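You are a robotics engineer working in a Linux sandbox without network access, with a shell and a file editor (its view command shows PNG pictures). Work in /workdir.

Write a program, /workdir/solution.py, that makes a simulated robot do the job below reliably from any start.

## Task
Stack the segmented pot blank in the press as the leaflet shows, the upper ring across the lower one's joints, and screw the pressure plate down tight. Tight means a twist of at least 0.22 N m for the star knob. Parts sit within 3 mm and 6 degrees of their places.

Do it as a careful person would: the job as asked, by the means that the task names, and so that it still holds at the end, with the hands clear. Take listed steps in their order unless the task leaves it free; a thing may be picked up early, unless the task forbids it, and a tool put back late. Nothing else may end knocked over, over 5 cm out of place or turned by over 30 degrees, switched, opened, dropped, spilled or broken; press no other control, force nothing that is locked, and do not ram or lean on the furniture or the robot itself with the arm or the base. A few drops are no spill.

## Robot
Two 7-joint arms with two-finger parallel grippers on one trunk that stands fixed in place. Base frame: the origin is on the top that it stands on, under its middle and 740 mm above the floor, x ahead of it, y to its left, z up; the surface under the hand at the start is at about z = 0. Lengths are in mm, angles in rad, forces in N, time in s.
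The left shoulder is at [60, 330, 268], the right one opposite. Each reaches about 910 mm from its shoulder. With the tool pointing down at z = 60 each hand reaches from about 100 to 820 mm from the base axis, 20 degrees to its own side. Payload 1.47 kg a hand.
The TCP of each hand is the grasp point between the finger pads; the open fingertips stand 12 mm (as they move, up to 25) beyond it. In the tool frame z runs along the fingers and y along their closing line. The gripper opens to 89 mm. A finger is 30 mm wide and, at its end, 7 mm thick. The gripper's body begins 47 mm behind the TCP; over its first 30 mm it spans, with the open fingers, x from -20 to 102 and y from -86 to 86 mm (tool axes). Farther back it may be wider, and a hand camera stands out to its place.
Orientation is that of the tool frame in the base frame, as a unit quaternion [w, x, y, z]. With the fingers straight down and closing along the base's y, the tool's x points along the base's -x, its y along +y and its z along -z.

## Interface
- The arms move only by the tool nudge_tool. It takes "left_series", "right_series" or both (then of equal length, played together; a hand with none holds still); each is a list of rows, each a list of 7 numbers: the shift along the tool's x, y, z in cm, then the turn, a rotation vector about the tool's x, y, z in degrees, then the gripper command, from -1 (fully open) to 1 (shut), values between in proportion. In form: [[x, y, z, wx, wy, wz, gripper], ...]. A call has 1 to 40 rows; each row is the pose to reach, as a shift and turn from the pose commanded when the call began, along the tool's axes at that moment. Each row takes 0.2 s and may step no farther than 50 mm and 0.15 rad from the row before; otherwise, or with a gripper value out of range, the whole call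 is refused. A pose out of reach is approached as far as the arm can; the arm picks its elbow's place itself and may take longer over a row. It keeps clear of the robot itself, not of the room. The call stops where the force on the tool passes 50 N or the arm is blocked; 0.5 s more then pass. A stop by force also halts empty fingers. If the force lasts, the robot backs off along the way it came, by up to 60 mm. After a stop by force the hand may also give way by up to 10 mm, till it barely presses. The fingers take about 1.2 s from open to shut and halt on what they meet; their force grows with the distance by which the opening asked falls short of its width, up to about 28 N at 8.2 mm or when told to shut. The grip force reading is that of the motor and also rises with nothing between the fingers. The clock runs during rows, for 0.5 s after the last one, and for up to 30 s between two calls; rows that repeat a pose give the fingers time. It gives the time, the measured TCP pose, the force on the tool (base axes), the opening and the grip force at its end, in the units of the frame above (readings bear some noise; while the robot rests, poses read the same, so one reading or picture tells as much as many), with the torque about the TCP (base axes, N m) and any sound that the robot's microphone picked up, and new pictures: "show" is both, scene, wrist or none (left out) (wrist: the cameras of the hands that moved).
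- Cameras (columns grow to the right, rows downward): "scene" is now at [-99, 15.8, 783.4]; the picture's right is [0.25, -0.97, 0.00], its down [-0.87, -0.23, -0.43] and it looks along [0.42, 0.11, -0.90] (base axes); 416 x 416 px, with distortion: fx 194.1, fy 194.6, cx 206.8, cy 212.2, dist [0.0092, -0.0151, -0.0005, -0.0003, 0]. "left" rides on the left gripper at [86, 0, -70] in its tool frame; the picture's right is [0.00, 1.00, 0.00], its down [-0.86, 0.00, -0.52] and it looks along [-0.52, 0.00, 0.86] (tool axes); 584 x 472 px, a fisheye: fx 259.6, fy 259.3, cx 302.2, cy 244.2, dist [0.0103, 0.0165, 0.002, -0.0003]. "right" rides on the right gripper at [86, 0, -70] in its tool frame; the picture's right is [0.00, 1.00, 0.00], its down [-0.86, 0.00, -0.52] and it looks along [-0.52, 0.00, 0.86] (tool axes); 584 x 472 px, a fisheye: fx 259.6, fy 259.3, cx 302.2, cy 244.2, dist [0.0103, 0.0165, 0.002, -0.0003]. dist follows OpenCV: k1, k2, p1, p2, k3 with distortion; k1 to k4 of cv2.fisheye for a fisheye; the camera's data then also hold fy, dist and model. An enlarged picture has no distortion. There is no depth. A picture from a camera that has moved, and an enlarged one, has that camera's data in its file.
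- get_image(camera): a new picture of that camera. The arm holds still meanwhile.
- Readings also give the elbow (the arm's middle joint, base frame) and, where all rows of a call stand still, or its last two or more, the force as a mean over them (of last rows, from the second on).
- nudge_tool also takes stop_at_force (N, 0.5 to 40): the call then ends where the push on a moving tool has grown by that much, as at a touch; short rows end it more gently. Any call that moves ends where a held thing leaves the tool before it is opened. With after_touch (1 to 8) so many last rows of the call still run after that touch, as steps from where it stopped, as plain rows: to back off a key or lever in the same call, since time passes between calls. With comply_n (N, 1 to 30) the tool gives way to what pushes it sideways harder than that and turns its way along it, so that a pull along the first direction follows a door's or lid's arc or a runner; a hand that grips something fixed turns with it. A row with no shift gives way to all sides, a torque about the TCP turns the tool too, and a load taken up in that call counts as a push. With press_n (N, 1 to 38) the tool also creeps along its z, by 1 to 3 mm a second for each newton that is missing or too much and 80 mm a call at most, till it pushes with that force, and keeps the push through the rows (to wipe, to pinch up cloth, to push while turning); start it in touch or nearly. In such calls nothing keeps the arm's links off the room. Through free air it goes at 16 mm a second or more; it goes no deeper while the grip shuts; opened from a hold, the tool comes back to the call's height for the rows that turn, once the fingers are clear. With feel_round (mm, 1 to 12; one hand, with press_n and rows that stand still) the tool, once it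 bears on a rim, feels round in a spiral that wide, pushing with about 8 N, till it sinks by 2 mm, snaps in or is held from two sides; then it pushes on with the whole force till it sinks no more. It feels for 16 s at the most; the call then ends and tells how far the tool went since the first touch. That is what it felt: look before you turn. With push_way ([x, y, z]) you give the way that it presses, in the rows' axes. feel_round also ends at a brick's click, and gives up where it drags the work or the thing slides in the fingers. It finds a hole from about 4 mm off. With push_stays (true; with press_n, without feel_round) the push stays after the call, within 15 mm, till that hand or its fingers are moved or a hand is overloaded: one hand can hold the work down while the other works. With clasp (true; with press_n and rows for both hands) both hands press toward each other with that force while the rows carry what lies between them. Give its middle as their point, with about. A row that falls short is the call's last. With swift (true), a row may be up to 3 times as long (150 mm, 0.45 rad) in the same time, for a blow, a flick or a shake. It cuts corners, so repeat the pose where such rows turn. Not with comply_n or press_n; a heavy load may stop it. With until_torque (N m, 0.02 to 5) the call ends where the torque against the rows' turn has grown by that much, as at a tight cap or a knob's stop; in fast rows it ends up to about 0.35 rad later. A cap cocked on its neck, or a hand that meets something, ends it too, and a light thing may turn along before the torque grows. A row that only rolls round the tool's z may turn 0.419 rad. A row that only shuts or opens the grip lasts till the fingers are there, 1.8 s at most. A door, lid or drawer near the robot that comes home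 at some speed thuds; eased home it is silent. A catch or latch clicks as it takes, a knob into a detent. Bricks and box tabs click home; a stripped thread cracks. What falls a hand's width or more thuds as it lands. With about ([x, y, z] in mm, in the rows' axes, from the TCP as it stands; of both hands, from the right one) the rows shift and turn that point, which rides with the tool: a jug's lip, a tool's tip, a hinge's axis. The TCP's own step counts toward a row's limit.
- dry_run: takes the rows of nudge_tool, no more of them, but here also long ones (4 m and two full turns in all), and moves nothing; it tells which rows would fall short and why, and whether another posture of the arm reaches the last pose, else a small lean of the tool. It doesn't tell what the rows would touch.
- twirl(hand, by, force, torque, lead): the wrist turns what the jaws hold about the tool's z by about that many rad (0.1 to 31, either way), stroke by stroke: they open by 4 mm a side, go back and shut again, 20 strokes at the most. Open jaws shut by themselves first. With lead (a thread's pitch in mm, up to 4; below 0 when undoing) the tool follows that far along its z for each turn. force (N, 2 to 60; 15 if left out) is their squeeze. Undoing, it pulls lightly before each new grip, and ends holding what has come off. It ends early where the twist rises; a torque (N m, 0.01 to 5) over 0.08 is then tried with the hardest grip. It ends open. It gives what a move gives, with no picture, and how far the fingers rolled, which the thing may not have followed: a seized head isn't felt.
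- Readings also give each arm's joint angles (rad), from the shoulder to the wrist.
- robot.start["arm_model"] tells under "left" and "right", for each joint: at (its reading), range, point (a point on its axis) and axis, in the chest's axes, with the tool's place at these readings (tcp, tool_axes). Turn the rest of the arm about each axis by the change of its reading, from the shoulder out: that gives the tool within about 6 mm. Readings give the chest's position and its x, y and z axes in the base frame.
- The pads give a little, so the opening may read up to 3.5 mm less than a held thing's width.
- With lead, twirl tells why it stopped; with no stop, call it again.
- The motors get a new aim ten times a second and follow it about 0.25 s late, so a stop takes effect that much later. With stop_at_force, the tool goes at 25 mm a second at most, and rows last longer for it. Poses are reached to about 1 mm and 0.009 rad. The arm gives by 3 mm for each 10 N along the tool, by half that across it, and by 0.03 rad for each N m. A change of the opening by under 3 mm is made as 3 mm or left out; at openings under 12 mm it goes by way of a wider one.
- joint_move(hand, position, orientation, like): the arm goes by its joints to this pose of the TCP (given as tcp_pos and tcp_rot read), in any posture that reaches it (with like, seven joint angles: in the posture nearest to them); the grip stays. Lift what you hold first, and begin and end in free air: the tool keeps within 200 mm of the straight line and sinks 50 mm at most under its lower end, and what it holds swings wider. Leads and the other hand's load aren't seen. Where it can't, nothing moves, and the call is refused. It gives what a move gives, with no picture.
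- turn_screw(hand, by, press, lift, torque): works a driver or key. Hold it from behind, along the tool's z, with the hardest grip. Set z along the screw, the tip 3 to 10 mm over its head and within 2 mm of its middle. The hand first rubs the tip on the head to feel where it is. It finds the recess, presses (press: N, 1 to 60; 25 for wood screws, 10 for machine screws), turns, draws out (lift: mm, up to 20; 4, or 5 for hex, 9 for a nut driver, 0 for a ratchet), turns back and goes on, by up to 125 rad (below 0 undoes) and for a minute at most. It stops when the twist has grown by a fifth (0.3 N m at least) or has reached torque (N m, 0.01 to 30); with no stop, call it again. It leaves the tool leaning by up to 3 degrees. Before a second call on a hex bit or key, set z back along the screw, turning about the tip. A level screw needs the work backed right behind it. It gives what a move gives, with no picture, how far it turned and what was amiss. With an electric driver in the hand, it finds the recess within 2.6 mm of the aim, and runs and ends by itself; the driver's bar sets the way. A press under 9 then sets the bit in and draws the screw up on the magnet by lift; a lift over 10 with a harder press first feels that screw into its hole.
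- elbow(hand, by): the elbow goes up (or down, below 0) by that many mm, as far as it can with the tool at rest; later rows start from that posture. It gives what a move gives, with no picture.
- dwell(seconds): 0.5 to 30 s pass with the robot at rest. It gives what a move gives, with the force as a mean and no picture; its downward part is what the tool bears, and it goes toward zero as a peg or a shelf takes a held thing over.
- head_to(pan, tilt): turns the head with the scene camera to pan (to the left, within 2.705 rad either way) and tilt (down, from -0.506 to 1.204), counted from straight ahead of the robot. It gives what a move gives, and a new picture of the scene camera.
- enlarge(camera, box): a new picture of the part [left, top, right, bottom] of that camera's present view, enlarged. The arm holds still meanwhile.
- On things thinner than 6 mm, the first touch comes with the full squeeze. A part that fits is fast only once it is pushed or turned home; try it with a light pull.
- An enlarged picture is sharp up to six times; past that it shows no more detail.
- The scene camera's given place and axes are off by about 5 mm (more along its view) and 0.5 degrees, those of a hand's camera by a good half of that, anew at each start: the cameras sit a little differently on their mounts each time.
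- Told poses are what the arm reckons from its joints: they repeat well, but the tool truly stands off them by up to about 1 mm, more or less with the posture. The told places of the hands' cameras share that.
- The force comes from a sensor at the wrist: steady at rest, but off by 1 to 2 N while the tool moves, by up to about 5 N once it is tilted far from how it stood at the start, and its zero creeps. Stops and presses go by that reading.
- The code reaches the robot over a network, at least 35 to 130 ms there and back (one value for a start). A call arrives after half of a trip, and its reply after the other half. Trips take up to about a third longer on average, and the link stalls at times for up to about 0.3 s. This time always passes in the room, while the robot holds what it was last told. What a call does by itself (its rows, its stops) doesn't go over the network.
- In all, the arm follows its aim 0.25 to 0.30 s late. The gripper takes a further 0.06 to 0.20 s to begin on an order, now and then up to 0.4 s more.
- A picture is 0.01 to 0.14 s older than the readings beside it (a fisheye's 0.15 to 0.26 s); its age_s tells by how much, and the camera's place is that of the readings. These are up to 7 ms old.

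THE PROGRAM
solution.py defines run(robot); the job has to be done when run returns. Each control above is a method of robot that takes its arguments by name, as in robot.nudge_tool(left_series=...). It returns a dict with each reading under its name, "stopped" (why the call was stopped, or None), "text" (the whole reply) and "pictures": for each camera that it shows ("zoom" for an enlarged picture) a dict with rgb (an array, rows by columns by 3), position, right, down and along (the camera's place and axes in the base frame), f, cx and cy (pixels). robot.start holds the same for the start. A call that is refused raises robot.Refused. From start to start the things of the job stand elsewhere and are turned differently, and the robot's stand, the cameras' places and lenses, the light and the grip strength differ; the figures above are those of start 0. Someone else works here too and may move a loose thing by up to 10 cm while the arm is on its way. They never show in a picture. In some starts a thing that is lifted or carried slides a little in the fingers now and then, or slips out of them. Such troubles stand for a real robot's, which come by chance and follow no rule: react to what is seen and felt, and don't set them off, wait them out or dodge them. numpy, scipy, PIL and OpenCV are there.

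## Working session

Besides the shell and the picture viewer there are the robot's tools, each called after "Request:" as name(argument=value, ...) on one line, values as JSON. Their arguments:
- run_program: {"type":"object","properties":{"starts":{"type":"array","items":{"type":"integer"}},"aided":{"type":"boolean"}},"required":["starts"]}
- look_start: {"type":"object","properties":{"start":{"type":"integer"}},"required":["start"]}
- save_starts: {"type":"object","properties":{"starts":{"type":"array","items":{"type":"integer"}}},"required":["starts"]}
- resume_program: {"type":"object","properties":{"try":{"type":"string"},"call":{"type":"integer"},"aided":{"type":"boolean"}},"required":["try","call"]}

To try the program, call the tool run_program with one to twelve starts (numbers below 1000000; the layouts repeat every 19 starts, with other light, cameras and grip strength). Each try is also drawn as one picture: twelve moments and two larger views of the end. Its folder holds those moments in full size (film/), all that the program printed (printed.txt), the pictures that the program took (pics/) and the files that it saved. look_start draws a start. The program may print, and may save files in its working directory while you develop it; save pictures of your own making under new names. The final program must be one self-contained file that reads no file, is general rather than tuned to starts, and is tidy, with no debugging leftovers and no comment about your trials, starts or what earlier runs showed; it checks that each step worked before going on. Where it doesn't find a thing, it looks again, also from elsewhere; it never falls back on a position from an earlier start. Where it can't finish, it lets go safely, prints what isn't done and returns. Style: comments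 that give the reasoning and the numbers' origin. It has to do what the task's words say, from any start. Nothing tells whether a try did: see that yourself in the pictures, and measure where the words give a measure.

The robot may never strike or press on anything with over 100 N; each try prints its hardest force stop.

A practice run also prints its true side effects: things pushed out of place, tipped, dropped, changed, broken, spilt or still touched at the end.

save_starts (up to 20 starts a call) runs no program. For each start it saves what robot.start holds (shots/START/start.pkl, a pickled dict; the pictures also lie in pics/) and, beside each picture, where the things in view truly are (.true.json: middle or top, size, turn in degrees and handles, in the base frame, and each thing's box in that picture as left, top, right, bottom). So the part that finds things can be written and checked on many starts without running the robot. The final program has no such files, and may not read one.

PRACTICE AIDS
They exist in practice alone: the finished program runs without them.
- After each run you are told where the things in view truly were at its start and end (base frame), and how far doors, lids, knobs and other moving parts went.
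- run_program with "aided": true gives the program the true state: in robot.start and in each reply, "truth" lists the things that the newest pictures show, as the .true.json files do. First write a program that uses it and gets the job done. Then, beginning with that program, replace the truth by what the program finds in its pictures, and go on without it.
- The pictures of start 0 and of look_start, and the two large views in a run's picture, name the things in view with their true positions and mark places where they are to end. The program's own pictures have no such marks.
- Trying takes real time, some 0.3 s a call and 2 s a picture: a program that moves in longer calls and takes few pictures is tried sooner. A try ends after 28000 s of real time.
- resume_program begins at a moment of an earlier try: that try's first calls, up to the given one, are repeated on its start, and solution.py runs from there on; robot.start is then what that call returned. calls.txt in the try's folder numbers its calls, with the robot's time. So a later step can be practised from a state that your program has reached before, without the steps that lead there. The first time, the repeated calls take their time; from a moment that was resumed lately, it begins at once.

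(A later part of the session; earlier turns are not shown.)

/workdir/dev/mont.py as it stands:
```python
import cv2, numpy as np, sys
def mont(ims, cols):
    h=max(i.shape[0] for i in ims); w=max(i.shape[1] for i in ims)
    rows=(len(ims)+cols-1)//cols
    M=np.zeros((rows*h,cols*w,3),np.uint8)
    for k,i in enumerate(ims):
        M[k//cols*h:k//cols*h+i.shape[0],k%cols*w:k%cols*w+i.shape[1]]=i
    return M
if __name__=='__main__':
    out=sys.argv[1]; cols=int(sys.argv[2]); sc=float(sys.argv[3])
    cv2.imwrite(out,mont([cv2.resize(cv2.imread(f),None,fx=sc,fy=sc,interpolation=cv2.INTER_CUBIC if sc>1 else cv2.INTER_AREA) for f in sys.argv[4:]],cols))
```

Request:
run_program(starts=[0,1,2,3,5,6,7,10,11,14,17,18])

```text
start 0: the program ran to its end; ended at 762 s after 444 calls; force stops 0; side effects: none; picture: runs/018_start0/film.png
truly, at the start (base frame, mm): walnut segment middle [159.0, 233.0, 11.0], turned 84.0 degrees; walnut segment middle [456.0, -66.0, 11.0], turned 136.0 degrees; maple segment middle [190.0, 137.0, 11.0], turned -125.0 degrees; maple segment middle [236.0, -57.0, 11.0], turned -82.0 degrees; padauk segment middle [352.0, 35.0, 11.0], turned -105.0 degrees; padauk segment middle [115.0, 431.0, 11.0], turned 113.0 degrees; walnut segment middle [222.0, -144.0, 11.0], turned 136.0 degrees; walnut segment middle [104.0, 146.0, 11.0], turned 39.0 degrees; maple segment middle [217.0, 633.0, 11.0], turned -6.0 degrees; maple segment middle [423.0, 31.0, 11.0], turned -40.0 degrees; padauk segment middle [321.0, 406.0, 11.0], turned -30.0 degrees; padauk segment middle [368.0, 481.0, 11.0], turned -141.0 degrees; pressure plate middle [311.0, -281.0, 16.0], turned -23.0 degrees; star knob middle [408.0, 349.0, 12.0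], turned 141.0 degrees; leaflet middle [631.0, 221.0, 133.0], turned -90.0 degrees
truly, at the end (base frame, mm): walnut segment middle [394.0, 216.0, 51.0], turned 120.0 degrees; walnut segment middle [400.0, 190.0, 29.0], turned 90.0 degrees; maple segment middle [350.0, 139.0, 51.0], turned 0.0 degrees; maple segment middle [375.0, 233.0, 29.0], turned 150.0 degrees; padauk segment middle [393.0, 163.0, 51.0], turned 60.0 degrees; padauk segment middle [305.0, 214.0, 51.0], turned -120.0 degrees; walnut segment middle [299.0, 190.0, 29.0], turned -90.0 degrees; walnut segment middle [306.0, 164.0, 51.0], turned -60.0 degrees; maple segment middle [349.0, 241.0, 51.0], turned 180.0 degrees; maple segment middle [325.0, 147.0, 29.0], turned -30.0 degrees; padauk segment middle [375.0, 147.0, 29.0], turned 30.0 degrees; padauk segment middle [324.0, 233.0, 29.0], turned -150.0 degrees; pressure plate middle [350.0, 190.0, 78.0], turned 130.0 degrees; star knob middle [350.0, 190.0, 106.0], turned -13.0 degrees; cork guard middle [275.0, 835.0, 12.0], turned 90.0 degrees; steel spike middle [410.0, 840.0, 52.0], turned 90.0 degrees
The blank is stacked and the knob is tight.

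start 1: the program ran to its end; ended at 921 s after 564 calls; force stops 0; side effects: none; picture: runs/018_start1/film.png
truly, at the start (base frame, mm): walnut segment middle [467.0, 184.0, 11.0], turned 23.0 degrees; walnut segment middle [364.0, -112.0, 11.0], turned 70.0 degrees; maple segment middle [386.0, 495.0, 11.0], turned 80.0 degrees; maple segment middle [103.0, -137.0, 11.0], turned 112.0 degrees; padauk segment middle [442.0, -202.0, 11.0], turned 48.0 degrees; padauk segment middle [349.0, 382.0, 11.0], turned 55.0 degrees; walnut segment middle [291.0, -137.0, 11.0], turned -106.0 degrees; walnut segment middle [208.0, -90.0, 11.0], turned 37.0 degrees; maple segment middle [197.0, 251.0, 11.0], turned -16.0 degrees; maple segment middle [285.0, -249.0, 11.0], turned 141.0 degrees; padauk segment middle [350.0, 189.0, 11.0], turned -86.0 degrees; padauk segment middle [196.0, 26.0, 11.0], turned -147.0 degrees; pressure plate middle [410.0, -415.0, 16.0], turned 76.0 degrees; star knob middle [183.0, 350.0, 12.0], turned -66.0 degrees; leaflet middle [620.0, 52.0, 133.0], turned -90.0 degrees
truly, at the end (base frame, mm): walnut segment middle [395.0, 66.0, 51.0], turned 120.0 degrees; walnut segment middle [400.0, 40.0, 29.0], turned 90.0 degrees; maple segment middle [351.0, 91.0, 51.0], turned 180.0 degrees; maple segment middle [375.0, 84.0, 29.0], turned 150.0 degrees; padauk segment middle [324.0, 83.0, 29.0], turned -150.0 degrees; padauk segment middle [375.0, -4.0, 29.0], turned 30.0 degrees; walnut segment middle [306.0, 14.0, 51.0], turned -60.0 degrees; walnut segment middle [300.0, 40.0, 29.0], turned -90.0 degrees; maple segment middle [350.0, -10.0, 51.0], turned 0.0 degrees; maple segment middle [324.0, -3.0, 29.0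], turned -30.0 degrees; padauk segment middle [305.0, 66.0, 51.0], turned -120.0 degrees; padauk segment middle [394.0, 14.0, 51.0], turned 59.0 degrees; pressure plate middle [349.0, 40.0, 78.0], turned 70.0 degrees; star knob middle [350.0, 40.0, 106.0], turned 143.0 degrees; steel spike middle [410.0, 690.0, 52.0], turned 90.0 degrees; drilled spike block middle [410.0, 750.0, 14.0], turned -90.0 degrees
At the second walnut segment of the lower ring: the fingers missed the walnut.
At the second padauk segment of the lower ring: the padauk slipped out of the fingers.
At the star knob: the left arm may not go there (it found no way there; nothing moved).
At the star knob: the left arm may not go there (it found no way there; nothing moved).
At the star knob: the knob slipped out of the fingers.
The blank is stacked and the knob is tight.

start 2: the program ran to its end; ended at 866 s after 519 calls; force stops 1, the hardest at 50 N; side effects: none; picture: runs/018_start2/film.png
truly, at the start (base frame, mm): walnut segment middle [304.0, -84.0, 11.0], turned 117.0 degrees; walnut segment middle [563.0, -582.0, 11.0], turned -36.0 degrees; maple segment middle [213.0, -268.0, 11.0], turned 130.0 degrees; maple segment middle [115.0, -567.0, 11.0], turned -121.0 degrees; padauk segment middle [205.0, -731.0, 11.0], turned 95.0 degrees; padauk segment middle [202.0, 39.0, 11.0], turned 18.0 degrees; walnut segment middle [360.0, -604.0, 11.0], turned -68.0 degrees; walnut segment middle [195.0, -439.0, 11.0], turned 143.0 degrees; maple segment middle [64.0, -127.0, 11.0], turned -56.0 degrees; maple segment middle [477.0, -547.0, 11.0], turned 99.0 degrees; padauk segment middle [442.0, 80.0, 11.0], turned -8.0 degrees; padauk segment middle [194.0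, -171.0, 11.0], turned -160.0 degrees; pressure plate middle [340.0, -725.0, 16.0], turned 90.0 degrees; star knob middle [361.0, 155.0, 12.0], turned 108.0 degrees; leaflet middle [578.0, -265.0, 133.0], turned -95.0 degrees; steel spike middle [410.0, 340.0, 52.0], turned 90.0 degrees
truly, at the end (base frame, mm): walnut segment middle [300.0, -310.0, 29.0], turned -90.0 degrees; walnut segment middle [395.0, -285.0, 51.0], turned 120.0 degrees; maple segment middle [350.0, -360.0, 51.0], turned 0.0 degrees; maple segment middle [324.0, -353.0, 29.0], turned -30.0 degrees; padauk segment middle [394.0, -335.0, 51.0], turned 60.0 degrees; padauk segment middle [374.0, -354.0, 29.0], turned 30.0 degrees; walnut segment middle [400.0, -311.0, 29.0], turned 90.0 degrees; walnut segment middle [306.0, -336.0, 51.0], turned -60.0 degrees; maple segment middle [376.0, -267.0, 29.0], turned 150.0 degrees; maple segment middle [350.0, -259.0, 51.0], turned -180.0 degrees; padauk segment middle [324.0, -267.0, 29.0], turned -150.0 degrees; padauk segment middle [307.0, -285.0, 51.0], turned -120.0 degrees; pressure plate middle [350.0, -310.0, 78.0], turned 34.0 degrees; star knob middle [350.0, -310.0, 106.0], turned -44.0 degrees; cork guard middle [275.0, 445.0, 12.0], turned 90.0 degrees
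At the first walnut segment of the lower ring: the left arm was stopped on its way (stopped (left hand): the force on the tool passed its limit at 50 N (the readings are from after the stop); the commanded pose is now the measured one).
At the second walnut segment of the upper ring: the walnut is not where it was.
At the second padauk segment of the upper ring: the padauk slipped out of the fingers.
At the second padauk segment of the upper ring: the padauk lies otherwise than it seemed to.
At the second padauk segment of the upper ring: the padauk lies otherwise than it seemed to.
At the second padauk segment of the upper ring: the padauk lies otherwise than it seemed to.
At the second padauk segment of the upper ring: the padauk is not where it was.
The blank is stacked and the knob is tight.

start 3: the program ran to its end; ended at 829 s after 484 calls; force stops 0; side effects: none; picture: runs/018_start3/film.png
truly, at the start (base frame, mm): walnut segment middle [146.0, 537.0, 11.0], turned -54.0 degrees; walnut segment middle [169.0, -235.0, 11.0], turned 35.0 degrees; maple segment middle [464.0, 286.0, 11.0], turned 75.0 degrees; maple segment middle [301.0, 16.0, 11.0], turned -48.0 degrees; padauk segment middle [127.0, 120.0, 11.0], turned -177.0 degrees; padauk segment middle [405.0, 618.0, 11.0], turned -155.0 degrees; walnut segment middle [191.0, -69.0, 11.0], turned -19.0 degrees; walnut segment middle [383.0, -24.0, 11.0], turned 45.0 degrees; maple segment middle [425.0, 404.0, 11.0], turned 78.0 degrees; maple segment middle [181.0, 55.0, 11.0], turned -144.0 degrees; padauk segment middle [181.0, 393.0, 11.0], turned 35.0 degrees; padauk segment middle [169.0, 267.0, 11.0], turned -168.0 degrees; pressure plate middle [418.0, -227.0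, 16.0], turned -70.0 degrees; star knob middle [303.0, 455.0, 12.0], turned -53.0 degrees; leaflet middle [621.0, 212.0, 133.0], turned -92.0 degrees
truly, at the end (base frame, mm): walnut segment middle [305.0, 165.0, 51.0], turned -60.0 degrees; walnut segment middle [394.0, 215.0, 51.0], turned 120.0 degrees; maple segment middle [350.0, 139.0, 51.0], turned 0.0 degrees; maple segment middle [325.0, 147.0, 29.0], turned -30.0 degrees; padauk segment middle [325.0, 234.0, 29.0], turned -150.0 degrees; padauk segment middle [395.0, 165.0, 51.0], turned 60.0 degrees; walnut segment middle [300.0, 190.0, 29.0], turned -90.0 degrees; walnut segment middle [400.0, 190.0, 29.0], turned 90.0 degrees; maple segment middle [350.0, 242.0, 51.0], turned 180.0 degrees; maple segment middle [375.0, 234.0, 29.0], turned 150.0 degrees; padauk segment middle [307.0, 216.0, 51.0], turned -120.0 degrees; padauk segment middle [375.0, 146.0, 29.0], turned 30.0 degrees; pressure plate middle [350.0, 190.0, 78.0], turned 24.0 degrees; star knob middle [350.0, 190.0, 106.0], turned -11.0 degrees; cork guard middle [275.0, 835.0, 12.0], turned 90.0 degrees; steel spike middle [410.0, 840.0, 52.0], turned 90.0 degrees
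The blank is stacked and the knob is tight.

start 5: the program ran to its end; ended at 822 s after 479 calls; force stops 1, the hardest at 50 N; side effects: none; picture: runs/018_start5/film.png
truly, at the start (base frame, mm): walnut segment middle [200.0, 358.0, 11.0], turned 149.0 degrees; walnut segment middle [129.0, -160.0, 11.0], turned 132.0 degrees; maple segment middle [273.0, 533.0, 11.0], turned -142.0 degrees; maple segment middle [193.0, -75.0, 11.0], turned 164.0 degrees; padauk segment middle [293.0, -38.0, 11.0], turned -71.0 degrees; padauk segment middle [444.0, 386.0, 11.0], turned -139.0 degrees; walnut segment middle [395.0, -88.0, 11.0], turned 82.0 degrees; walnut segment middle [458.0, 19.0, 11.0], turned -42.0 degrees; maple segment middle [437.0, 630.0, 11.0], turned 92.0 degrees; maple segment middle [200.0, 198.0, 11.0], turned 81.0 degrees; padauk segment middle [426.0, 498.0, 11.0], turned -167.0 degrees; padauk segment middle [280.0, 465.0, 11.0], turned 177.0 degrees; pressure plate middle [382.0, -220.0, 16.0], turned 94.0 degrees; star knob middle [341.0, 384.0, 12.0], turned 81.0 degrees; leaflet middle [624.0, 190.0, 133.0], turned -90.0 degrees
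truly, at the end (base frame, mm): walnut segment middle [305.0, 165.0, 51.0], turned -60.0 degrees; walnut segment middle [400.0, 190.0, 29.0], turned 90.0 degrees; maple segment middle [350.0, 241.0, 51.0], turned -180.0 degrees; maple segment middle [376.0, 233.0, 29.0], turned 150.0 degrees; padauk segment middle [325.0, 234.0, 29.0], turned -150.0 degrees; padauk segment middle [306.0, 215.0, 51.0], turned -120.0 degrees; walnut segment middle [300.0, 190.0, 29.0], turned -90.0 degrees; walnut segment middle [394.0, 215.0, 51.0], turned 120.0 degrees; maple segment middle [348.0, 139.0, 51.0], turned 0.0 degrees; maple segment middle [325.0, 147.0, 29.0], turned -30.0 degrees; padauk segment middle [375.0, 147.0, 29.0], turned 30.0 degrees; padauk segment middle [395.0, 164.0, 51.0], turned 60.0 degrees; pressure plate middle [350.0, 191.0, 78.0], turned -112.0 degrees; star knob middle [350.0, 190.0, 106.0], turned -71.0 degrees; cork guard middle [275.0, 835.0, 12.0], turned 90.0 degrees; steel spike middle [410.0, 840.0, 52.0], turned 90.0 degrees
At the second walnut segment of the upper ring: the right arm was stopped on its way (stopped (right hand): the force on the tool passed its limit at 50 N (the readings are from after the stop); the commanded pose is now the measured one).
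At the second maple segment of the upper ring: the maple slipped out of the fingers.
The blank is stacked and the knob is tight.

start 6: the program ran to its end; ended at 909 s after 543 calls; force stops 0; side effects: none; picture: runs/018_start6/film.png
truly, at the start (base frame, mm): walnut segment middle [466.0, -77.0, 11.0], turned 83.0 degrees; walnut segment middle [155.0, -96.0, 11.0], turned 59.0 degrees; maple segment middle [376.0, 178.0, 11.0], turned -6.0 degrees; maple segment middle [422.0, -222.0, 11.0], turned -6.0 degrees; padauk segment middle [365.0, -313.0, 11.0], turned 155.0 degrees; padauk segment middle [366.0, -130.0, 11.0], turned -45.0 degrees; walnut segment middle [195.0, -14.0, 11.0], turned -154.0 degrees; walnut segment middle [65.0, -162.0, 11.0], turned 90.0 degrees; maple segment middle [281.0, 430.0, 11.0], turned -21.0 degrees; maple segment middle [289.0, -214.0, 11.0], turned -119.0 degrees; padauk segment middle [149.0, 69.0, 11.0], turned -21.0 degrees; padauk segment middle [557.0, 271.0, 11.0], turned -95.0 degrees; pressure plate middle [271.0, -455.0, 16.0], turned -121.0 degrees; star knob middle [301.0, 242.0, 12.0], turned 12.0 degrees; leaflet middle [628.0, -34.0, 133.0], turned -91.0 degrees
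truly, at the end (base frame, mm): walnut segment middle [306.0, -34.0, 51.0], turned -60.0 degrees; walnut segment middle [400.0, -10.0, 29.0], turned 90.0 degrees; maple segment middle [324.0, -53.0, 29.0], turned -30.0 degrees; maple segment middle [350.0, 41.0, 51.0], turned 180.0 degrees; padauk segment middle [325.0, 34.0, 29.0], turned -150.0 degrees; padauk segment middle [395.0, -35.0, 51.0], turned 60.0 degrees; walnut segment middle [300.0, -9.0, 29.0], turned -90.0 degrees; walnut segment middle [394.0, 17.0, 51.0], turned 120.0 degrees; maple segment middle [350.0, -61.0, 51.0], turned -1.0 degrees; maple segment middle [375.0, 34.0, 29.0], turned 150.0 degrees; padauk segment middle [375.0, -53.0, 29.0], turned 30.0 degrees; padauk segment middle [306.0, 16.0, 51.0], turned -120.0 degrees; pressure plate middle [350.0, -9.0, 78.0], turned -73.0 degrees; star knob middle [350.0, -10.0, 106.0], turned 61.0 degrees; cork guard middle [275.0, 745.0, 12.0], turned 90.0 degrees; cork guard middle [275.0, 690.0, 12.0], turned 90.0 degrees
At the first maple segment of the lower ring: the fingers missed the maple.
At the first walnut segment of the upper ring: the walnut is not where it was.
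The first walnut segment of the upper ring is out of place.
The first maple segment of the upper ring is out of place.
At the second padauk segment of the upper ring: the padauk slipped out of the fingers.
The blank is stacked and the knob is tight.

start 7: the program ran to its end; ended at 838 s after 468 calls; force stops 0; side effects: none; picture: runs/018_start7/film.png
truly, at the start (base frame, mm): walnut segment middle [308.0, 428.0, 11.0], turned 87.0 degrees; walnut segment middle [441.0, -5.0, 11.0], turned -53.0 degrees; maple segment middle [487.0, 562.0, 11.0], turned 35.0 degrees; maple segment middle [302.0, 20.0, 11.0], turned 45.0 degrees; padauk segment middle [471.0, 232.0, 11.0], turned 133.0 degrees; padauk segment middle [196.0, 81.0, 11.0], turned 56.0 degrees; walnut segment middle [305.0, -70.0, 11.0], turned 119.0 degrees; walnut segment middle [72.0, 85.0, 11.0], turned 56.0 degrees; maple segment middle [300.0, 586.0, 11.0], turned 66.0 degrees; maple segment middle [340.0, -272.0, 11.0], turned 92.0 degrees; padauk segment middle [149.0, 173.0, 11.0], turned 122.0 degrees; padauk segment middle [373.0, 378.0, 11.0], turned 84.0 degrees; pressure plate middle [539.0, -146.0, 16.0], turned 71.0 degrees; star knob middle [512.0, 444.0, 12.0], turned -29.0 degrees; leaflet middle [617.0, 173.0, 133.0], turned -90.0 degrees
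truly, at the end (base frame, mm): walnut segment middle [394.0, 215.0, 51.0], turned 120.0 degrees; walnut segment middle [300.0, 190.0, 29.0], turned -90.0 degrees; maple segment middle [324.0, 147.0, 29.0], turned -30.0 degrees; maple segment middle [376.0, 234.0, 29.0], turned 150.0 degrees; padauk segment middle [395.0, 164.0, 51.0], turned 60.0 degrees; padauk segment middle [376.0, 147.0, 29.0], turned 30.0 degrees; walnut segment middle [400.0, 190.0, 29.0], turned 90.0 degrees; walnut segment middle [306.0, 163.0, 51.0], turned -60.0 degrees; maple segment middle [350.0, 139.0, 51.0], turned 0.0 degrees; maple segment middle [350.0, 241.0, 51.0], turned -180.0 degrees; padauk segment middle [324.0, 233.0, 29.0], turned -150.0 degrees; padauk segment middle [307.0, 216.0, 51.0], turned -120.0 degrees; pressure plate middle [350.0, 190.0, 78.0], turned -135.0 degrees; star knob middle [350.0, 190.0, 106.0], turned 111.0 degrees; cork guard middle [275.0, 835.0, 12.0], turned 90.0 degrees; cork guard middle [275.0, 890.0, 12.0], turned 90.0 degrees
At the first maple segment of the lower ring: the maple is not where it was.
At the first maple segment of the lower ring: the fingers missed the maple.
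At the first padauk segment of the lower ring: the padauk lies otherwise than it seemed to.
At the first walnut segment of the upper ring: the walnut is not where it was.
The blank is stacked and the knob is tight.

start 10: the program ran to its end; ended at 995 s after 593 calls; force stops 2, the hardest at 64 N; side effects: none; picture: runs/018_start10/film.png
truly, at the start (base frame, mm): walnut segment middle [480.0, 137.0, 11.0], turned -86.0 degrees; walnut segment middle [421.0, -273.0, 11.0], turned -118.0 degrees; maple segment middle [126.0, 16.0, 11.0], turned 62.0 degrees; maple segment middle [486.0, -271.0, 11.0], turned 104.0 degrees; padauk segment middle [245.0, -188.0, 11.0], turned -144.0 degrees; padauk segment middle [351.0, 180.0, 11.0], turned -165.0 degrees; walnut segment middle [158.0, -111.0, 11.0], turned 48.0 degrees; walnut segment middle [461.0, -170.0, 11.0], turned 72.0 degrees; maple segment middle [381.0, 325.0, 11.0], turned -65.0 degrees; maple segment middle [252.0, -328.0, 11.0], turned 169.0 degrees; padauk segment middle [65.0, 201.0, 11.0], turned -129.0 degrees; padauk segment middle [294.0, 124.0, 11.0], turned -171.0 degrees; pressure plate middle [415.0, -415.0, 16.0], turned -157.0 degrees; star knob middle [143.0, 398.0, 12.0], turned 105.0 degrees; leaflet middle [628.0, 15.0, 133.0], turned -93.0 degrees
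truly, at the end (base frame, mm): walnut segment middle [395.0, 16.0, 51.0], turned 120.0 degrees; walnut segment middle [306.0, -35.0, 51.0], turned -60.0 degrees; maple segment middle [375.0, 34.0, 29.0], turned 150.0 degrees; maple segment middle [324.0, -53.0, 29.0], turned -30.0 degrees; padauk segment middle [325.0, 34.0, 29.0], turned -150.0 degrees; padauk segment middle [394.0, -35.0, 51.0], turned 60.0 degrees; walnut segment middle [400.0, -10.0, 29.0], turned 90.0 degrees; walnut segment middle [300.0, -9.0, 29.0], turned -90.0 degrees; maple segment middle [350.0, -61.0, 51.0], turned 0.0 degrees; maple segment middle [350.0, 41.0, 51.0], turned 180.0 degrees; padauk segment middle [306.0, 15.0, 51.0], turned -120.0 degrees; padauk segment middle [375.0, -53.0, 29.0], turned 30.0 degrees; pressure plate middle [350.0, -9.0, 78.0], turned 11.0 degrees; star knob middle [350.0, -10.0, 106.0], turned -41.0 degrees; steel spike middle [410.0, 640.0, 52.0], turned 90.0 degrees; drilled spike block middle [410.0, 700.0, 14.0], turned -90.0 degrees
At the second maple segment of the lower ring: the second maple segment of the lower ring does not go down.
At the first padauk segment of the lower ring: the fingers missed the padauk.
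At the second walnut segment of the upper ring: the right arm was stopped on its way (stopped (right hand): the force on the tool passed its limit at 64 N (the readings are from after the stop); the commanded pose is now the measured one).
At the second walnut segment of the upper ring: the right arm was stopped on its way (stopped (right hand): the force on the tool passed its limit at 50 N (the readings are from after the stop); the commanded pose is now the measured one).
At the second walnut segment of the upper ring: what lies there is no walnut.
At the star knob: the left arm may not go there (it found no way there; nothing moved).
At the star knob: the left arm finds no clear way.
The blank is stacked and the knob is tight.

start 11: the program ran to its end; ended at 829 s after 494 calls; force stops 0; side effects: none; picture: runs/018_start11/film.png
truly, at the start (base frame, mm): walnut segment middle [210.0, 103.0, 11.0], turned 99.0 degrees; walnut segment middle [330.0, -280.0, 11.0], turned -81.0 degrees; maple segment middle [504.0, 250.0, 11.0], turned 135.0 degrees; maple segment middle [18.0, -221.0, 11.0], turned -109.0 degrees; padauk segment middle [159.0, -248.0, 11.0], turned -105.0 degrees; padauk segment middle [474.0, 55.0, 11.0], turned -96.0 degrees; walnut segment middle [206.0, 15.0, 11.0], turned -94.0 degrees; walnut segment middle [466.0, -280.0, 11.0], turned -121.0 degrees; maple segment middle [162.0, 192.0, 11.0], turned 88.0 degrees; maple segment middle [319.0, -450.0, 11.0], turned 22.0 degrees; padauk segment middle [330.0, 159.0, 11.0], turned 150.0 degrees; padauk segment middle [336.0, 28.0, 11.0], turned 5.0 degrees; pressure plate middle [299.0, -617.0, 16.0], turned -97.0 degrees; star knob middle [329.0, 282.0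, 12.0], turned -169.0 degrees; leaflet middle [629.0, -184.0, 133.0], turned -89.0 degrees
truly, at the end (base frame, mm): walnut segment middle [400.0, -109.0, 29.0], turned 91.0 degrees; walnut segment middle [307.0, -135.0, 51.0], turned -60.0 degrees; maple segment middle [375.0, -66.0, 29.0], turned 150.0 degrees; maple segment middle [352.0, -160.0, 51.0], turned 0.0 degrees; padauk segment middle [395.0, -135.0, 51.0], turned 60.0 degrees; padauk segment middle [325.0, -66.0, 29.0], turned -150.0 degrees; walnut segment middle [300.0, -109.0, 29.0], turned -90.0 degrees; walnut segment middle [395.0, -84.0, 51.0], turned 120.0 degrees; maple segment middle [352.0, -59.0, 51.0], turned 180.0 degrees; maple segment middle [324.0, -153.0, 29.0], turned -30.0 degrees; padauk segment middle [375.0, -153.0, 29.0], turned 31.0 degrees; padauk segment middle [307.0, -84.0, 51.0], turned -120.0 degrees; pressure plate middle [351.0, -110.0, 78.0], turned -118.0 degrees; star knob middle [350.0, -110.0, 106.0], turned 52.0 degrees; cork guard middle [275.0, 645.0, 12.0], turned 90.0 degrees; cork guard middle [275.0, 590.0, 12.0], turned 90.0 degrees
At the first walnut segment of the upper ring: the first walnut segment of the upper ring does not go down.
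The blank is stacked and the knob is tight.

start 14: the program ran to its end; ended at 1087 s after 688 calls; force stops 2, the hardest at 52 N; side effects: none; picture: runs/018_start14/film.png
truly, at the start (base frame, mm): walnut segment middle [363.0, 400.0, 11.0], turned -105.0 degrees; walnut segment middle [193.0, -333.0, 11.0], turned -9.0 degrees; maple segment middle [441.0, 477.0, 11.0], turned -166.0 degrees; maple segment middle [383.0, -249.0, 11.0], turned 4.0 degrees; padauk segment middle [134.0, -225.0, 11.0], turned 64.0 degrees; padauk segment middle [170.0, 243.0, 11.0], turned -142.0 degrees; walnut segment middle [288.0, -231.0, 11.0], turned 53.0 degrees; walnut segment middle [238.0, -124.0, 11.0], turned -60.0 degrees; maple segment middle [242.0, 245.0, 11.0], turned -90.0 degrees; maple segment middle [118.0, 38.0, 11.0], turned 128.0 degrees; padauk segment middle [254.0, 335.0, 11.0], turned -164.0 degrees; padauk segment middle [337.0, 195.0, 11.0], turned -71.0 degrees; pressure plate middle [449.0, -390.0, 16.0], turned 119.0 degrees; star knob middle [32.0, 239.0, 12.0], turned 13.0 degrees; leaflet middle [543.0, 81.0, 133.0], turned -89.0 degrees
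truly, at the end (base frame, mm): walnut segment middle [344.0, 66.0, 51.0], turned 120.0 degrees; walnut segment middle [256.0, 15.0, 51.0], turned -60.0 degrees; maple segment middle [301.0, -11.0, 51.0], turned 0.0 degrees; maple segment middle [326.0, 84.0, 29.0], turned 150.0 degrees; padauk segment middle [256.0, 66.0, 51.0], turned -120.0 degrees; padauk segment middle [344.0, 14.0, 51.0], turned 60.0 degrees; walnut segment middle [350.0, 41.0, 29.0], turned 90.0 degrees; walnut segment middle [250.0, 41.0, 29.0], turned -90.0 degrees; maple segment middle [275.0, -4.0, 29.0], turned -30.0 degrees; maple segment middle [301.0, 92.0, 51.0], turned 180.0 degrees; padauk segment middle [325.0, -3.0, 29.0], turned 30.0 degrees; padauk segment middle [275.0, 84.0, 29.0], turned -150.0 degrees; pressure plate middle [300.0, 41.0, 78.0], turned 176.0 degrees; star knob middle [300.0, 40.0, 106.0], turned -50.0 degrees
At the second padauk segment of the lower ring: the right arm may not go down to the padauk.
At the second padauk segment of the lower ring: the right arm may not go there (it found no way there; nothing moved).
At the second padauk segment of the lower ring: the right arm may not go there (it found no way there; nothing moved).
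At the second padauk segment of the lower ring: the right arm may not go there (it found no way there; nothing moved).
At the first walnut segment of the upper ring: the walnut has shifted too far in the fingers.
At the second maple segment of the upper ring: the right arm was stopped on its way (stopped (right hand): the force on the tool passed its limit at 50 N (the readings are from after the stop); the commanded pose is now the measured one).
At the second maple segment of the upper ring: the right arm was stopped on its way (stopped (right hand): the force on the tool passed its limit at 52 N (the readings are from after the stop); the commanded pose is now the measured one).
At the first padauk segment of the upper ring: the right arm may not go down to the padauk.
At the first padauk segment of the upper ring: the right arm may not go down to the padauk.
At the second padauk segment of the upper ring: the right arm may not go down to the padauk.
At the second padauk segment of the upper ring: the right arm may not go down to the padauk.
The blank is stacked and the knob is tight.

start 17: the program ran to its end; ended at 934 s after 545 calls; force stops 2, the hardest at 50 N; side effects: none; picture: runs/018_start17/film.png
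truly, at the start (base frame, mm): walnut segment middle [386.0, 349.0, 11.0], turned -24.0 degrees; walnut segment middle [374.0, -110.0, 11.0], turned 53.0 degrees; maple segment middle [294.0, 556.0, 11.0], turned 142.0 degrees; maple segment middle [197.0, -142.0, 11.0], turned -131.0 degrees; padauk segment middle [146.0, 81.0, 11.0], turned 38.0 degrees; padauk segment middle [474.0, 18.0, 11.0], turned -115.0 degrees; walnut segment middle [558.0, -301.0, 11.0], turned -1.0 degrees; walnut segment middle [352.0, -26.0, 11.0], turned 13.0 degrees; maple segment middle [131.0, -14.0, 11.0], turned 64.0 degrees; maple segment middle [431.0, -194.0, 11.0], turned 15.0 degrees; padauk segment middle [258.0, 272.0, 11.0], turned -107.0 degrees; padauk segment middle [394.0, 467.0, 11.0], turned -25.0 degrees; pressure plate middle [216.0, -336.0, 16.0], turned 146.0 degrees; star knob middle [324.0, 269.0, 12.0], turned 5.0 degrees; leaflet middle [627.0, 99.0, 133.0], turned -92.0 degrees
truly, at the end (base frame, mm): walnut segment middle [300.0, 90.0, 29.0], turned -90.0 degrees; walnut segment middle [400.0, 90.0, 29.0], turned 90.0 degrees; maple segment middle [375.0, 133.0, 29.0], turned 150.0 degrees; maple segment middle [350.0, 39.0, 51.0], turned 0.0 degrees; padauk segment middle [325.0, 133.0, 29.0], turned -150.0 degrees; padauk segment middle [394.0, 64.0, 51.0], turned 60.0 degrees; walnut segment middle [306.0, 65.0, 51.0], turned -60.0 degrees; walnut segment middle [395.0, 115.0, 51.0], turned 120.0 degrees; maple segment middle [350.0, 140.0, 51.0], turned -179.0 degrees; maple segment middle [325.0, 46.0, 29.0], turned -30.0 degrees; padauk segment middle [375.0, 47.0, 29.0], turned 30.0 degrees; padauk segment middle [306.0, 115.0, 51.0],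 turned -120.0 degrees; pressure plate middle [350.0, 90.0, 78.0], turned 109.0 degrees; star knob middle [350.0, 90.0, 106.0], turned -112.0 degrees; cork guard middle [275.0, 735.0, 12.0], turned 90.0 degrees; cork guard middle [275.0, 790.0, 12.0], turned 90.0 degrees
At the first padauk segment of the lower ring: the right arm was stopped on its way (stopped (right hand): the force on the tool passed its limit at 50 N (the readings are from after the stop); the commanded pose is now the measured one).
At the first padauk segment of the lower ring: the right arm was stopped on its way (stopped (right hand): the force on the tool passed its limit at 50 N (the readings are from after the stop); the commanded pose is now the measured one).
The first walnut segment of the upper ring is out of place.
The second walnut segment of the upper ring is out of place.
The blank is stacked and the knob is tight.

start 18: the program ran to its end; ended at 813 s after 444 calls; force stops 0; side effects: none; picture: runs/018_start18/film.png
truly, at the start (base frame, mm): walnut segment middle [426.0, 363.0, 11.0], turned 49.0 degrees; walnut segment middle [312.0, -98.0, 11.0], turned -163.0 degrees; maple segment middle [356.0, 530.0, 11.0], turned -120.0 degrees; maple segment middle [108.0, -130.0, 11.0], turned 91.0 degrees; padauk segment middle [336.0, 4.0, 11.0], turned -132.0 degrees; padauk segment middle [256.0, 618.0, 11.0], turned -51.0 degrees; walnut segment middle [89.0, 119.0, 11.0], turned -51.0 degrees; walnut segment middle [473.0, -46.0, 11.0], turned 147.0 degrees; maple segment middle [190.0, 514.0, 11.0], turned 125.0 degrees; maple segment middle [570.0, -31.0, 11.0], turned 70.0 degrees; padauk segment middle [486.0, 562.0, 11.0], turned 12.0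 degrees; padauk segment middle [176.0, 252.0, 11.0], turned -104.0 degrees; pressure plate middle [392.0, -274.0, 16.0], turned 152.0 degrees; star knob middle [342.0, 424.0, 12.0], turned 102.0 degrees; leaflet middle [602.0, 239.0, 133.0], turned -91.0 degrees
truly, at the end (base frame, mm): walnut segment middle [299.0, 190.0, 29.0], turned -90.0 degrees; walnut segment middle [393.0, 216.0, 51.0], turned 120.0 degrees; maple segment middle [375.0, 234.0, 29.0], turned 150.0 degrees; maple segment middle [324.0, 147.0, 29.0], turned -30.0 degrees; padauk segment middle [325.0, 234.0, 29.0], turned -150.0 degrees; padauk segment middle [307.0, 216.0, 51.0], turned -120.0 degrees; walnut segment middle [305.0, 164.0, 51.0], turned -60.0 degrees; walnut segment middle [400.0, 190.0, 29.0], turned 90.0 degrees; maple segment middle [351.0, 139.0, 51.0], turned 0.0 degrees; maple segment middle [350.0, 242.0, 51.0], turned -180.0 degrees; padauk segment middle [374.0, 146.0, 29.0], turned 30.0 degrees; padauk segment middle [395.0, 165.0, 51.0], turned 60.0 degrees; pressure plate middle [351.0, 190.0, 78.0], turned 152.0 degrees; star knob middle [350.0, 190.0, 106.0], turned 168.0 degrees; cork guard middle [275.0, 835.0, 12.0], turned 90.0 degrees; steel spike middle [410.0, 840.0, 52.0], turned 90.0 degrees
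The blank is stacked and the knob is tight.
```

```bash
cd /workdir
for s in 2 5 10 14 17; do echo "== $s"; grep -B4 -A3 "STOP joint_move" runs/018_start$s/debug.txt | cut -c1-260; done
```

```text
== 2
42 calibrated right 3 (349.9 -310.1 0.0 | 0.0 -0.0 -0.0) 0.89 (-3.0 -1.0 4.9 | 0.0 -0.0 0.1)
61 calibrated left 2 (350.5 -309.6 0.0 | 0.0 -0.0 0.0) 0.92 (2.2 1.5 -1.5 | -0.2 0.1 -0.0)
61 <<padauk [443.0 80.0 11.0]> <knob [362.0 154.0 12.0]> <padauk [203.0 -732.0 11.0]> <walnut [302.0 -85.0 11.0]> <maple [211.0 -269.0 11.0]> <padauk [200.0 40.0 11.0]> <padauk [193.0 -173.0 11.0]> <maple [65.0 -128.0 11.0]> <plate [339.0 -726.0 16.0]> <walnut
61 FILL first walnut segment of the lower ring
70 STOP joint_move stopped (left hand): the force on the tool passed its limit at 50 N (the readings are from after the stop) 0 <[711.1 345.4 550.8] [-0.4 -2.3 0.0]>
70 PRINT At the first walnut segment of the lower ring: the left arm was stopped on its way (stopped (left hand): the force on the tool passed its limit at 50 N (the readings are from after the stop); the commanded pose is now the measured one).
70 FILL first walnut segment of the lower ring
77 pick walnut right <0.00 0.28 0.00 None> 41.00 0.59 (360.2 -604.8 -0.0 | -0.0 0.0 -68.7) 2.46
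--
491 placed (0.0 1.3 -0.0 | -0.0 0.0 -0.4) 1.69 0.15
491 FILL second padauk segment of the upper ring
502 pick padauk right <3.14 0.00 0.00 None> 41.00 0.50 (205.5 -731.5 -0.0 | 0.0 -0.0 94.9) 2.72
510 gripped 23.90 [-0.3 -0.3 -0.3] [0.0 0.1 1.1]
513 STOP joint_move stopped (right hand): the held thing left the tool 0 <[376.7 -578.3 117.1] [3.7 4.4 0.7]>
513 PRINT At the second padauk segment of the upper ring: the padauk slipped out of the fingers.
517 FILL second padauk segment of the upper ring
522 pick padauk right <3.14 0.00 0.00 6.00> 39.00 0.00 (342.4 -609.5 12.0 | -18.2 117.8 -117.8) 3.32
== 5
340 open 27.90 [0.0 0.1 0.3]
343     press (-0.4 -0.4 0.0 | -0.0 -0.0 -0.0) 0.78
343 placed (-0.2 1.2 -0.0 | -0.0 -0.0 0.3) 1.54 0.05
343 FILL second walnut segment of the upper ring
353 STOP joint_move stopped (right hand): the force on the tool passed its limit at 50 N (the readings are from after the stop) 0 <[774.4 -369.2 544.2] [-10.7 5.6 -1.7]>
353 PRINT At the second walnut segment of the upper ring: the right arm was stopped on its way (stopped (right hand): the force on the tool passed its limit at 50 N (the readings are from after the stop); the commanded pose is now the measured one).
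353 FILL second walnut segment of the upper ring
367 pick walnut left <3.14 0.00 0.00 None> 41.00 4.20 (200.5 358.7 -0.0 | -0.0 0.0 149.7) 2.26
--
441 placed (-0.6 -1.3 -0.0 | -0.0 -0.0 0.3) 1.78 0.24
441 FILL second maple segment of the upper ring
447 pick maple left <3.14 0.00 0.00 None> 41.00 0.00 (437.8 629.9 0.0 | 0.0 -0.0 92.7) 3.52
458 gripped 23.90 [0.1 0.5 -0.2] [-0.1 0.3 0.6]
461 STOP joint_move stopped (left hand): the held thing left the tool 0 <[493.5 479.1 111.5] [1.8 -5.8 -0.2]>
461 PRINT At the second maple segment of the upper ring: the maple slipped out of the fingers.
465 FILL second maple segment of the upper ring
472 pick maple left <0.00 0.00 0.00 None> 41.00 0.00 (471.1 560.1 0.0 | 0.0 0.0 81.3) 3.46
== 10
409 open 28.10 [-0.1 -0.2 0.2]
413     press (-0.3 0.6 -0.0 | -0.0 -0.0 -0.0) 0.82
413 placed (0.3 0.4 -0.0 | -0.0 -0.0 -0.4) 1.53 0.14
413 FILL second walnut segment of the upper ring
419 STOP joint_move stopped (right hand): the force on the tool passed its limit at 64 N (the readings are from after the stop) 0 <[700.9 -392.5 94.5] [-1.4 -1.0 -1.7]>
419 PRINT At the second walnut segment of the upper ring: the right arm was stopped on its way (stopped (right hand): the force on the tool passed its limit at 64 N (the readings are from after the stop); the commanded pose is now the measured one).
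420 FILL second walnut segment of the upper ring
423 STOP joint_move stopped (right hand): the force on the tool passed its limit at 50 N (the readings are from after the stop) 0 <[701.3 -411.1 146.6] [-0.4 0.7 -0.9]>
423 PRINT At the second walnut segment of the upper ring: the right arm was stopped on its way (stopped (right hand): the force on the tool passed its limit at 50 N (the readings are from after the stop); the commanded pose is now the measured one).
424 FILL second walnut segment of the upper ring
430 pick walnut right <0.00 0.28 0.00 None> 41.00 0.09 (733.6 -387.4 0.0 | 0.0 -0.0 157.0) 1.07
== 14
566 STOP nudge_tool stopped in row 8 (left hand): F 9 <[352.7 366.3 38.4] [0.3 -0.1 0.9]>
567 STOP nudge_tool stopped in row 2 (left hand): F 3 <[352.8 366.4 38.4] [0.5 -0.3 0.7]>
567 put aside (360.0 378.9 -0.0 | -0.0 -0.0 -120.4) [0.4 0.4 -0.4]
572 FILL second maple segment of the upper ring
583 STOP joint_move stopped (right hand): the force on the tool passed its limit at 50 N (the readings are from after the stop) 0 <[671.7 -320.5 384.3] [-1.1 -0.1 -0.6]>
583 PRINT At the second maple segment of the upper ring: the right arm was stopped on its way (stopped (right hand): the force on the tool passed its limit at 50 N (the readings are from after the stop); the commanded pose is now the measured one).
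583 FILL second maple segment of the upper ring
585 STOP joint_move stopped (right hand): the force on the tool passed its limit at 52 N (the readings are from after the stop) 0 <[680.0 -297.9 384.5] [0.2 -3.4 -1.1]>
585 PRINT At the second maple segment of the upper ring: the right arm was stopped on its way (stopped (right hand): the force on the tool passed its limit at 52 N (the readings are from after the stop); the commanded pose is now the measured one).
585 FILL second maple segment of the upper ring
595 pick maple left <3.14 0.00 -15 None> 41.00 0.50 (365.4 375.7 0.0 | -0.0 -0.0 -120.2) 3.77
== 17
197 open 28.80 [0.1 0.2 0.3]
200     press (-0.9 -0.2 -0.0 | -0.0 0.0 -0.1) 0.77
200 placed (-0.5 -0.3 -0.0 | 0.0 0.0 0.3) 1.81 0.12
200 FILL first padauk segment of the lower ring
212 STOP joint_move stopped (right hand): the force on the tool passed its limit at 50 N (the readings are from after the stop) 0 <[696.9 -64.9 425.7] [-12.7 -9.0 -1.6]>
212 PRINT At the first padauk segment of the lower ring: the right arm was stopped on its way (stopped (right hand): the force on the tool passed its limit at 50 N (the readings are from after the stop); the commanded pose is now the measured one).
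212 FILL first padauk segment of the lower ring
213 STOP joint_move stopped (right hand): the force on the tool passed its limit at 50 N (the readings are from after the stop) 0 <[684.7 -42.7 416.7] [-13.1 -4.7 3.6]>
213 PRINT At the first padauk segment of the lower ring: the right arm was stopped on its way (stopped (right hand): the force on the tool passed its limit at 50 N (the readings are from after the stop); the commanded pose is now the measured one).
213 FILL first padauk segment of the lower ring
219 pick padauk right <0.00 0.28 0.00 None> 41.00 0.75 (257.7 271.9 -0.0 | 0.0 -0.0 -106.8) 2.88
```

```bash
cd /workdir && head -c 1500 runs/018_start2/calls.txt; echo; grep -n "joint_move" runs/018_start2/calls.txt | sed -n 10,24p | cut -c1-400
```

```text
1 2.7 s joint_move
2 3.9 s joint_move
3 5.0 s dwell
4 5.0 s get_image
5 11.8 s joint_move
6 12.8 s dwell
7 12.9 s get_image
8 16.7 s joint_move
9 19.1 s joint_move
10 21.4 s joint_move
11 22.5 s dwell
12 22.5 s get_image
13 29.3 s joint_move
14 30.3 s dwell
15 30.4 s get_image
16 33.1 s joint_move
17 34.1 s dwell
18 34.2 s enlarge
19 37.1 s joint_move
20 38.1 s dwell
21 38.2 s enlarge
22 41.1 s joint_move
23 42.2 s dwell
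24 42.2 s enlarge
25 46.0 s joint_move
26 48.9 s joint_move
27 50.8 s joint_move
28 53.2 s joint_move
29 54.3 s dwell
30 54.3 s enlarge
31 60.3 s joint_move
32 61.3 s dwell
33 61.4 s enlarge
34 66.7 s nudge_tool
35 69.1 s joint_move
36 70.5 s joint_move
37 74.0 s joint_move
38 76.4 s joint_move
39 77.5 s dwell
40 77.5 s get_image
41 78.2 s dry_run
42 80.5 s nudge_tool
43 82.1 s nudge_tool
44 83.5 s nudge_tool
45 84.5 s nudge_tool
46 86.2 s joint_move
47 87.8 s joint_move
48 90.2 s nudge_tool
49 91.3 s dwell
50 91.3 s get_image
51 92.2 s nudge_tool
52 94.0 s nudge_tool
53 95.2 s nudge_tool
54 97.2 s nudge_tool
55 98.2 s nudge_tool
56 99.4 s nudge_tool
57 100.4 s nudge_tool
58 101.4 s dwell
59 101.5 s get_image
60 103.6 s nudge_tool
61 107.2 s joint_move
62 110.5 s joint_move
63 112.7 s joint_move
64 113.8 s dwell
65 113.8 s get_image
66 114.6 s dry_run
67 116.8 s nudge_tool
68 118.4 s nudge_tool
69 119.2 s nudge_tool
70 120.6 s nudge_tool
71 121.5 s nudge_tool
72 125.5 s joint_move
73 128.0 s nudge_tool
74 129.0 s dwell
75 129.1 s get_image
76 129.9 s nudge_to
22:22 41.1 s joint_move
25:25 46.0 s joint_move
26:26 48.9 s joint_move
27:27 50.8 s joint_move
28:28 53.2 s joint_move
31:31 60.3 s joint_move
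35:35 69.1 s joint_move
36:36 70.5 s joint_move
37:37 74.0 s joint_move
38:38 76.4 s joint_move
46:46 86.2 s joint_move
47:47 87.8 s joint_move
61:61 107.2 s joint_move
62:62 110.5 s joint_move
63:63 112.7 s joint_move
```

```bash
cd /workdir && ls runs/018_start10/pics | head -20; python dev/mont.py /tmp/m.png 3 1.3 shots/10/pics/000_scene.png shots/2/pics/000_scene.png shots/14/pics/000_scene.png shots/17/pics/000_scene.png shots/5/pics/000_scene.png shots/0/pics/000_scene.png
```

```text
000_left.json
000_left.png
000_right.json
000_right.png
000_scene.json
000_scene.png
005_left.json
005_left.png
009_left.json
009_left.png
016_right.json
016_right.png
020_right.json
020_right.png
024_zoom.json
024_zoom.png
027_zoom.json
027_zoom.png
031_zoom.json
031_zoom.png
```

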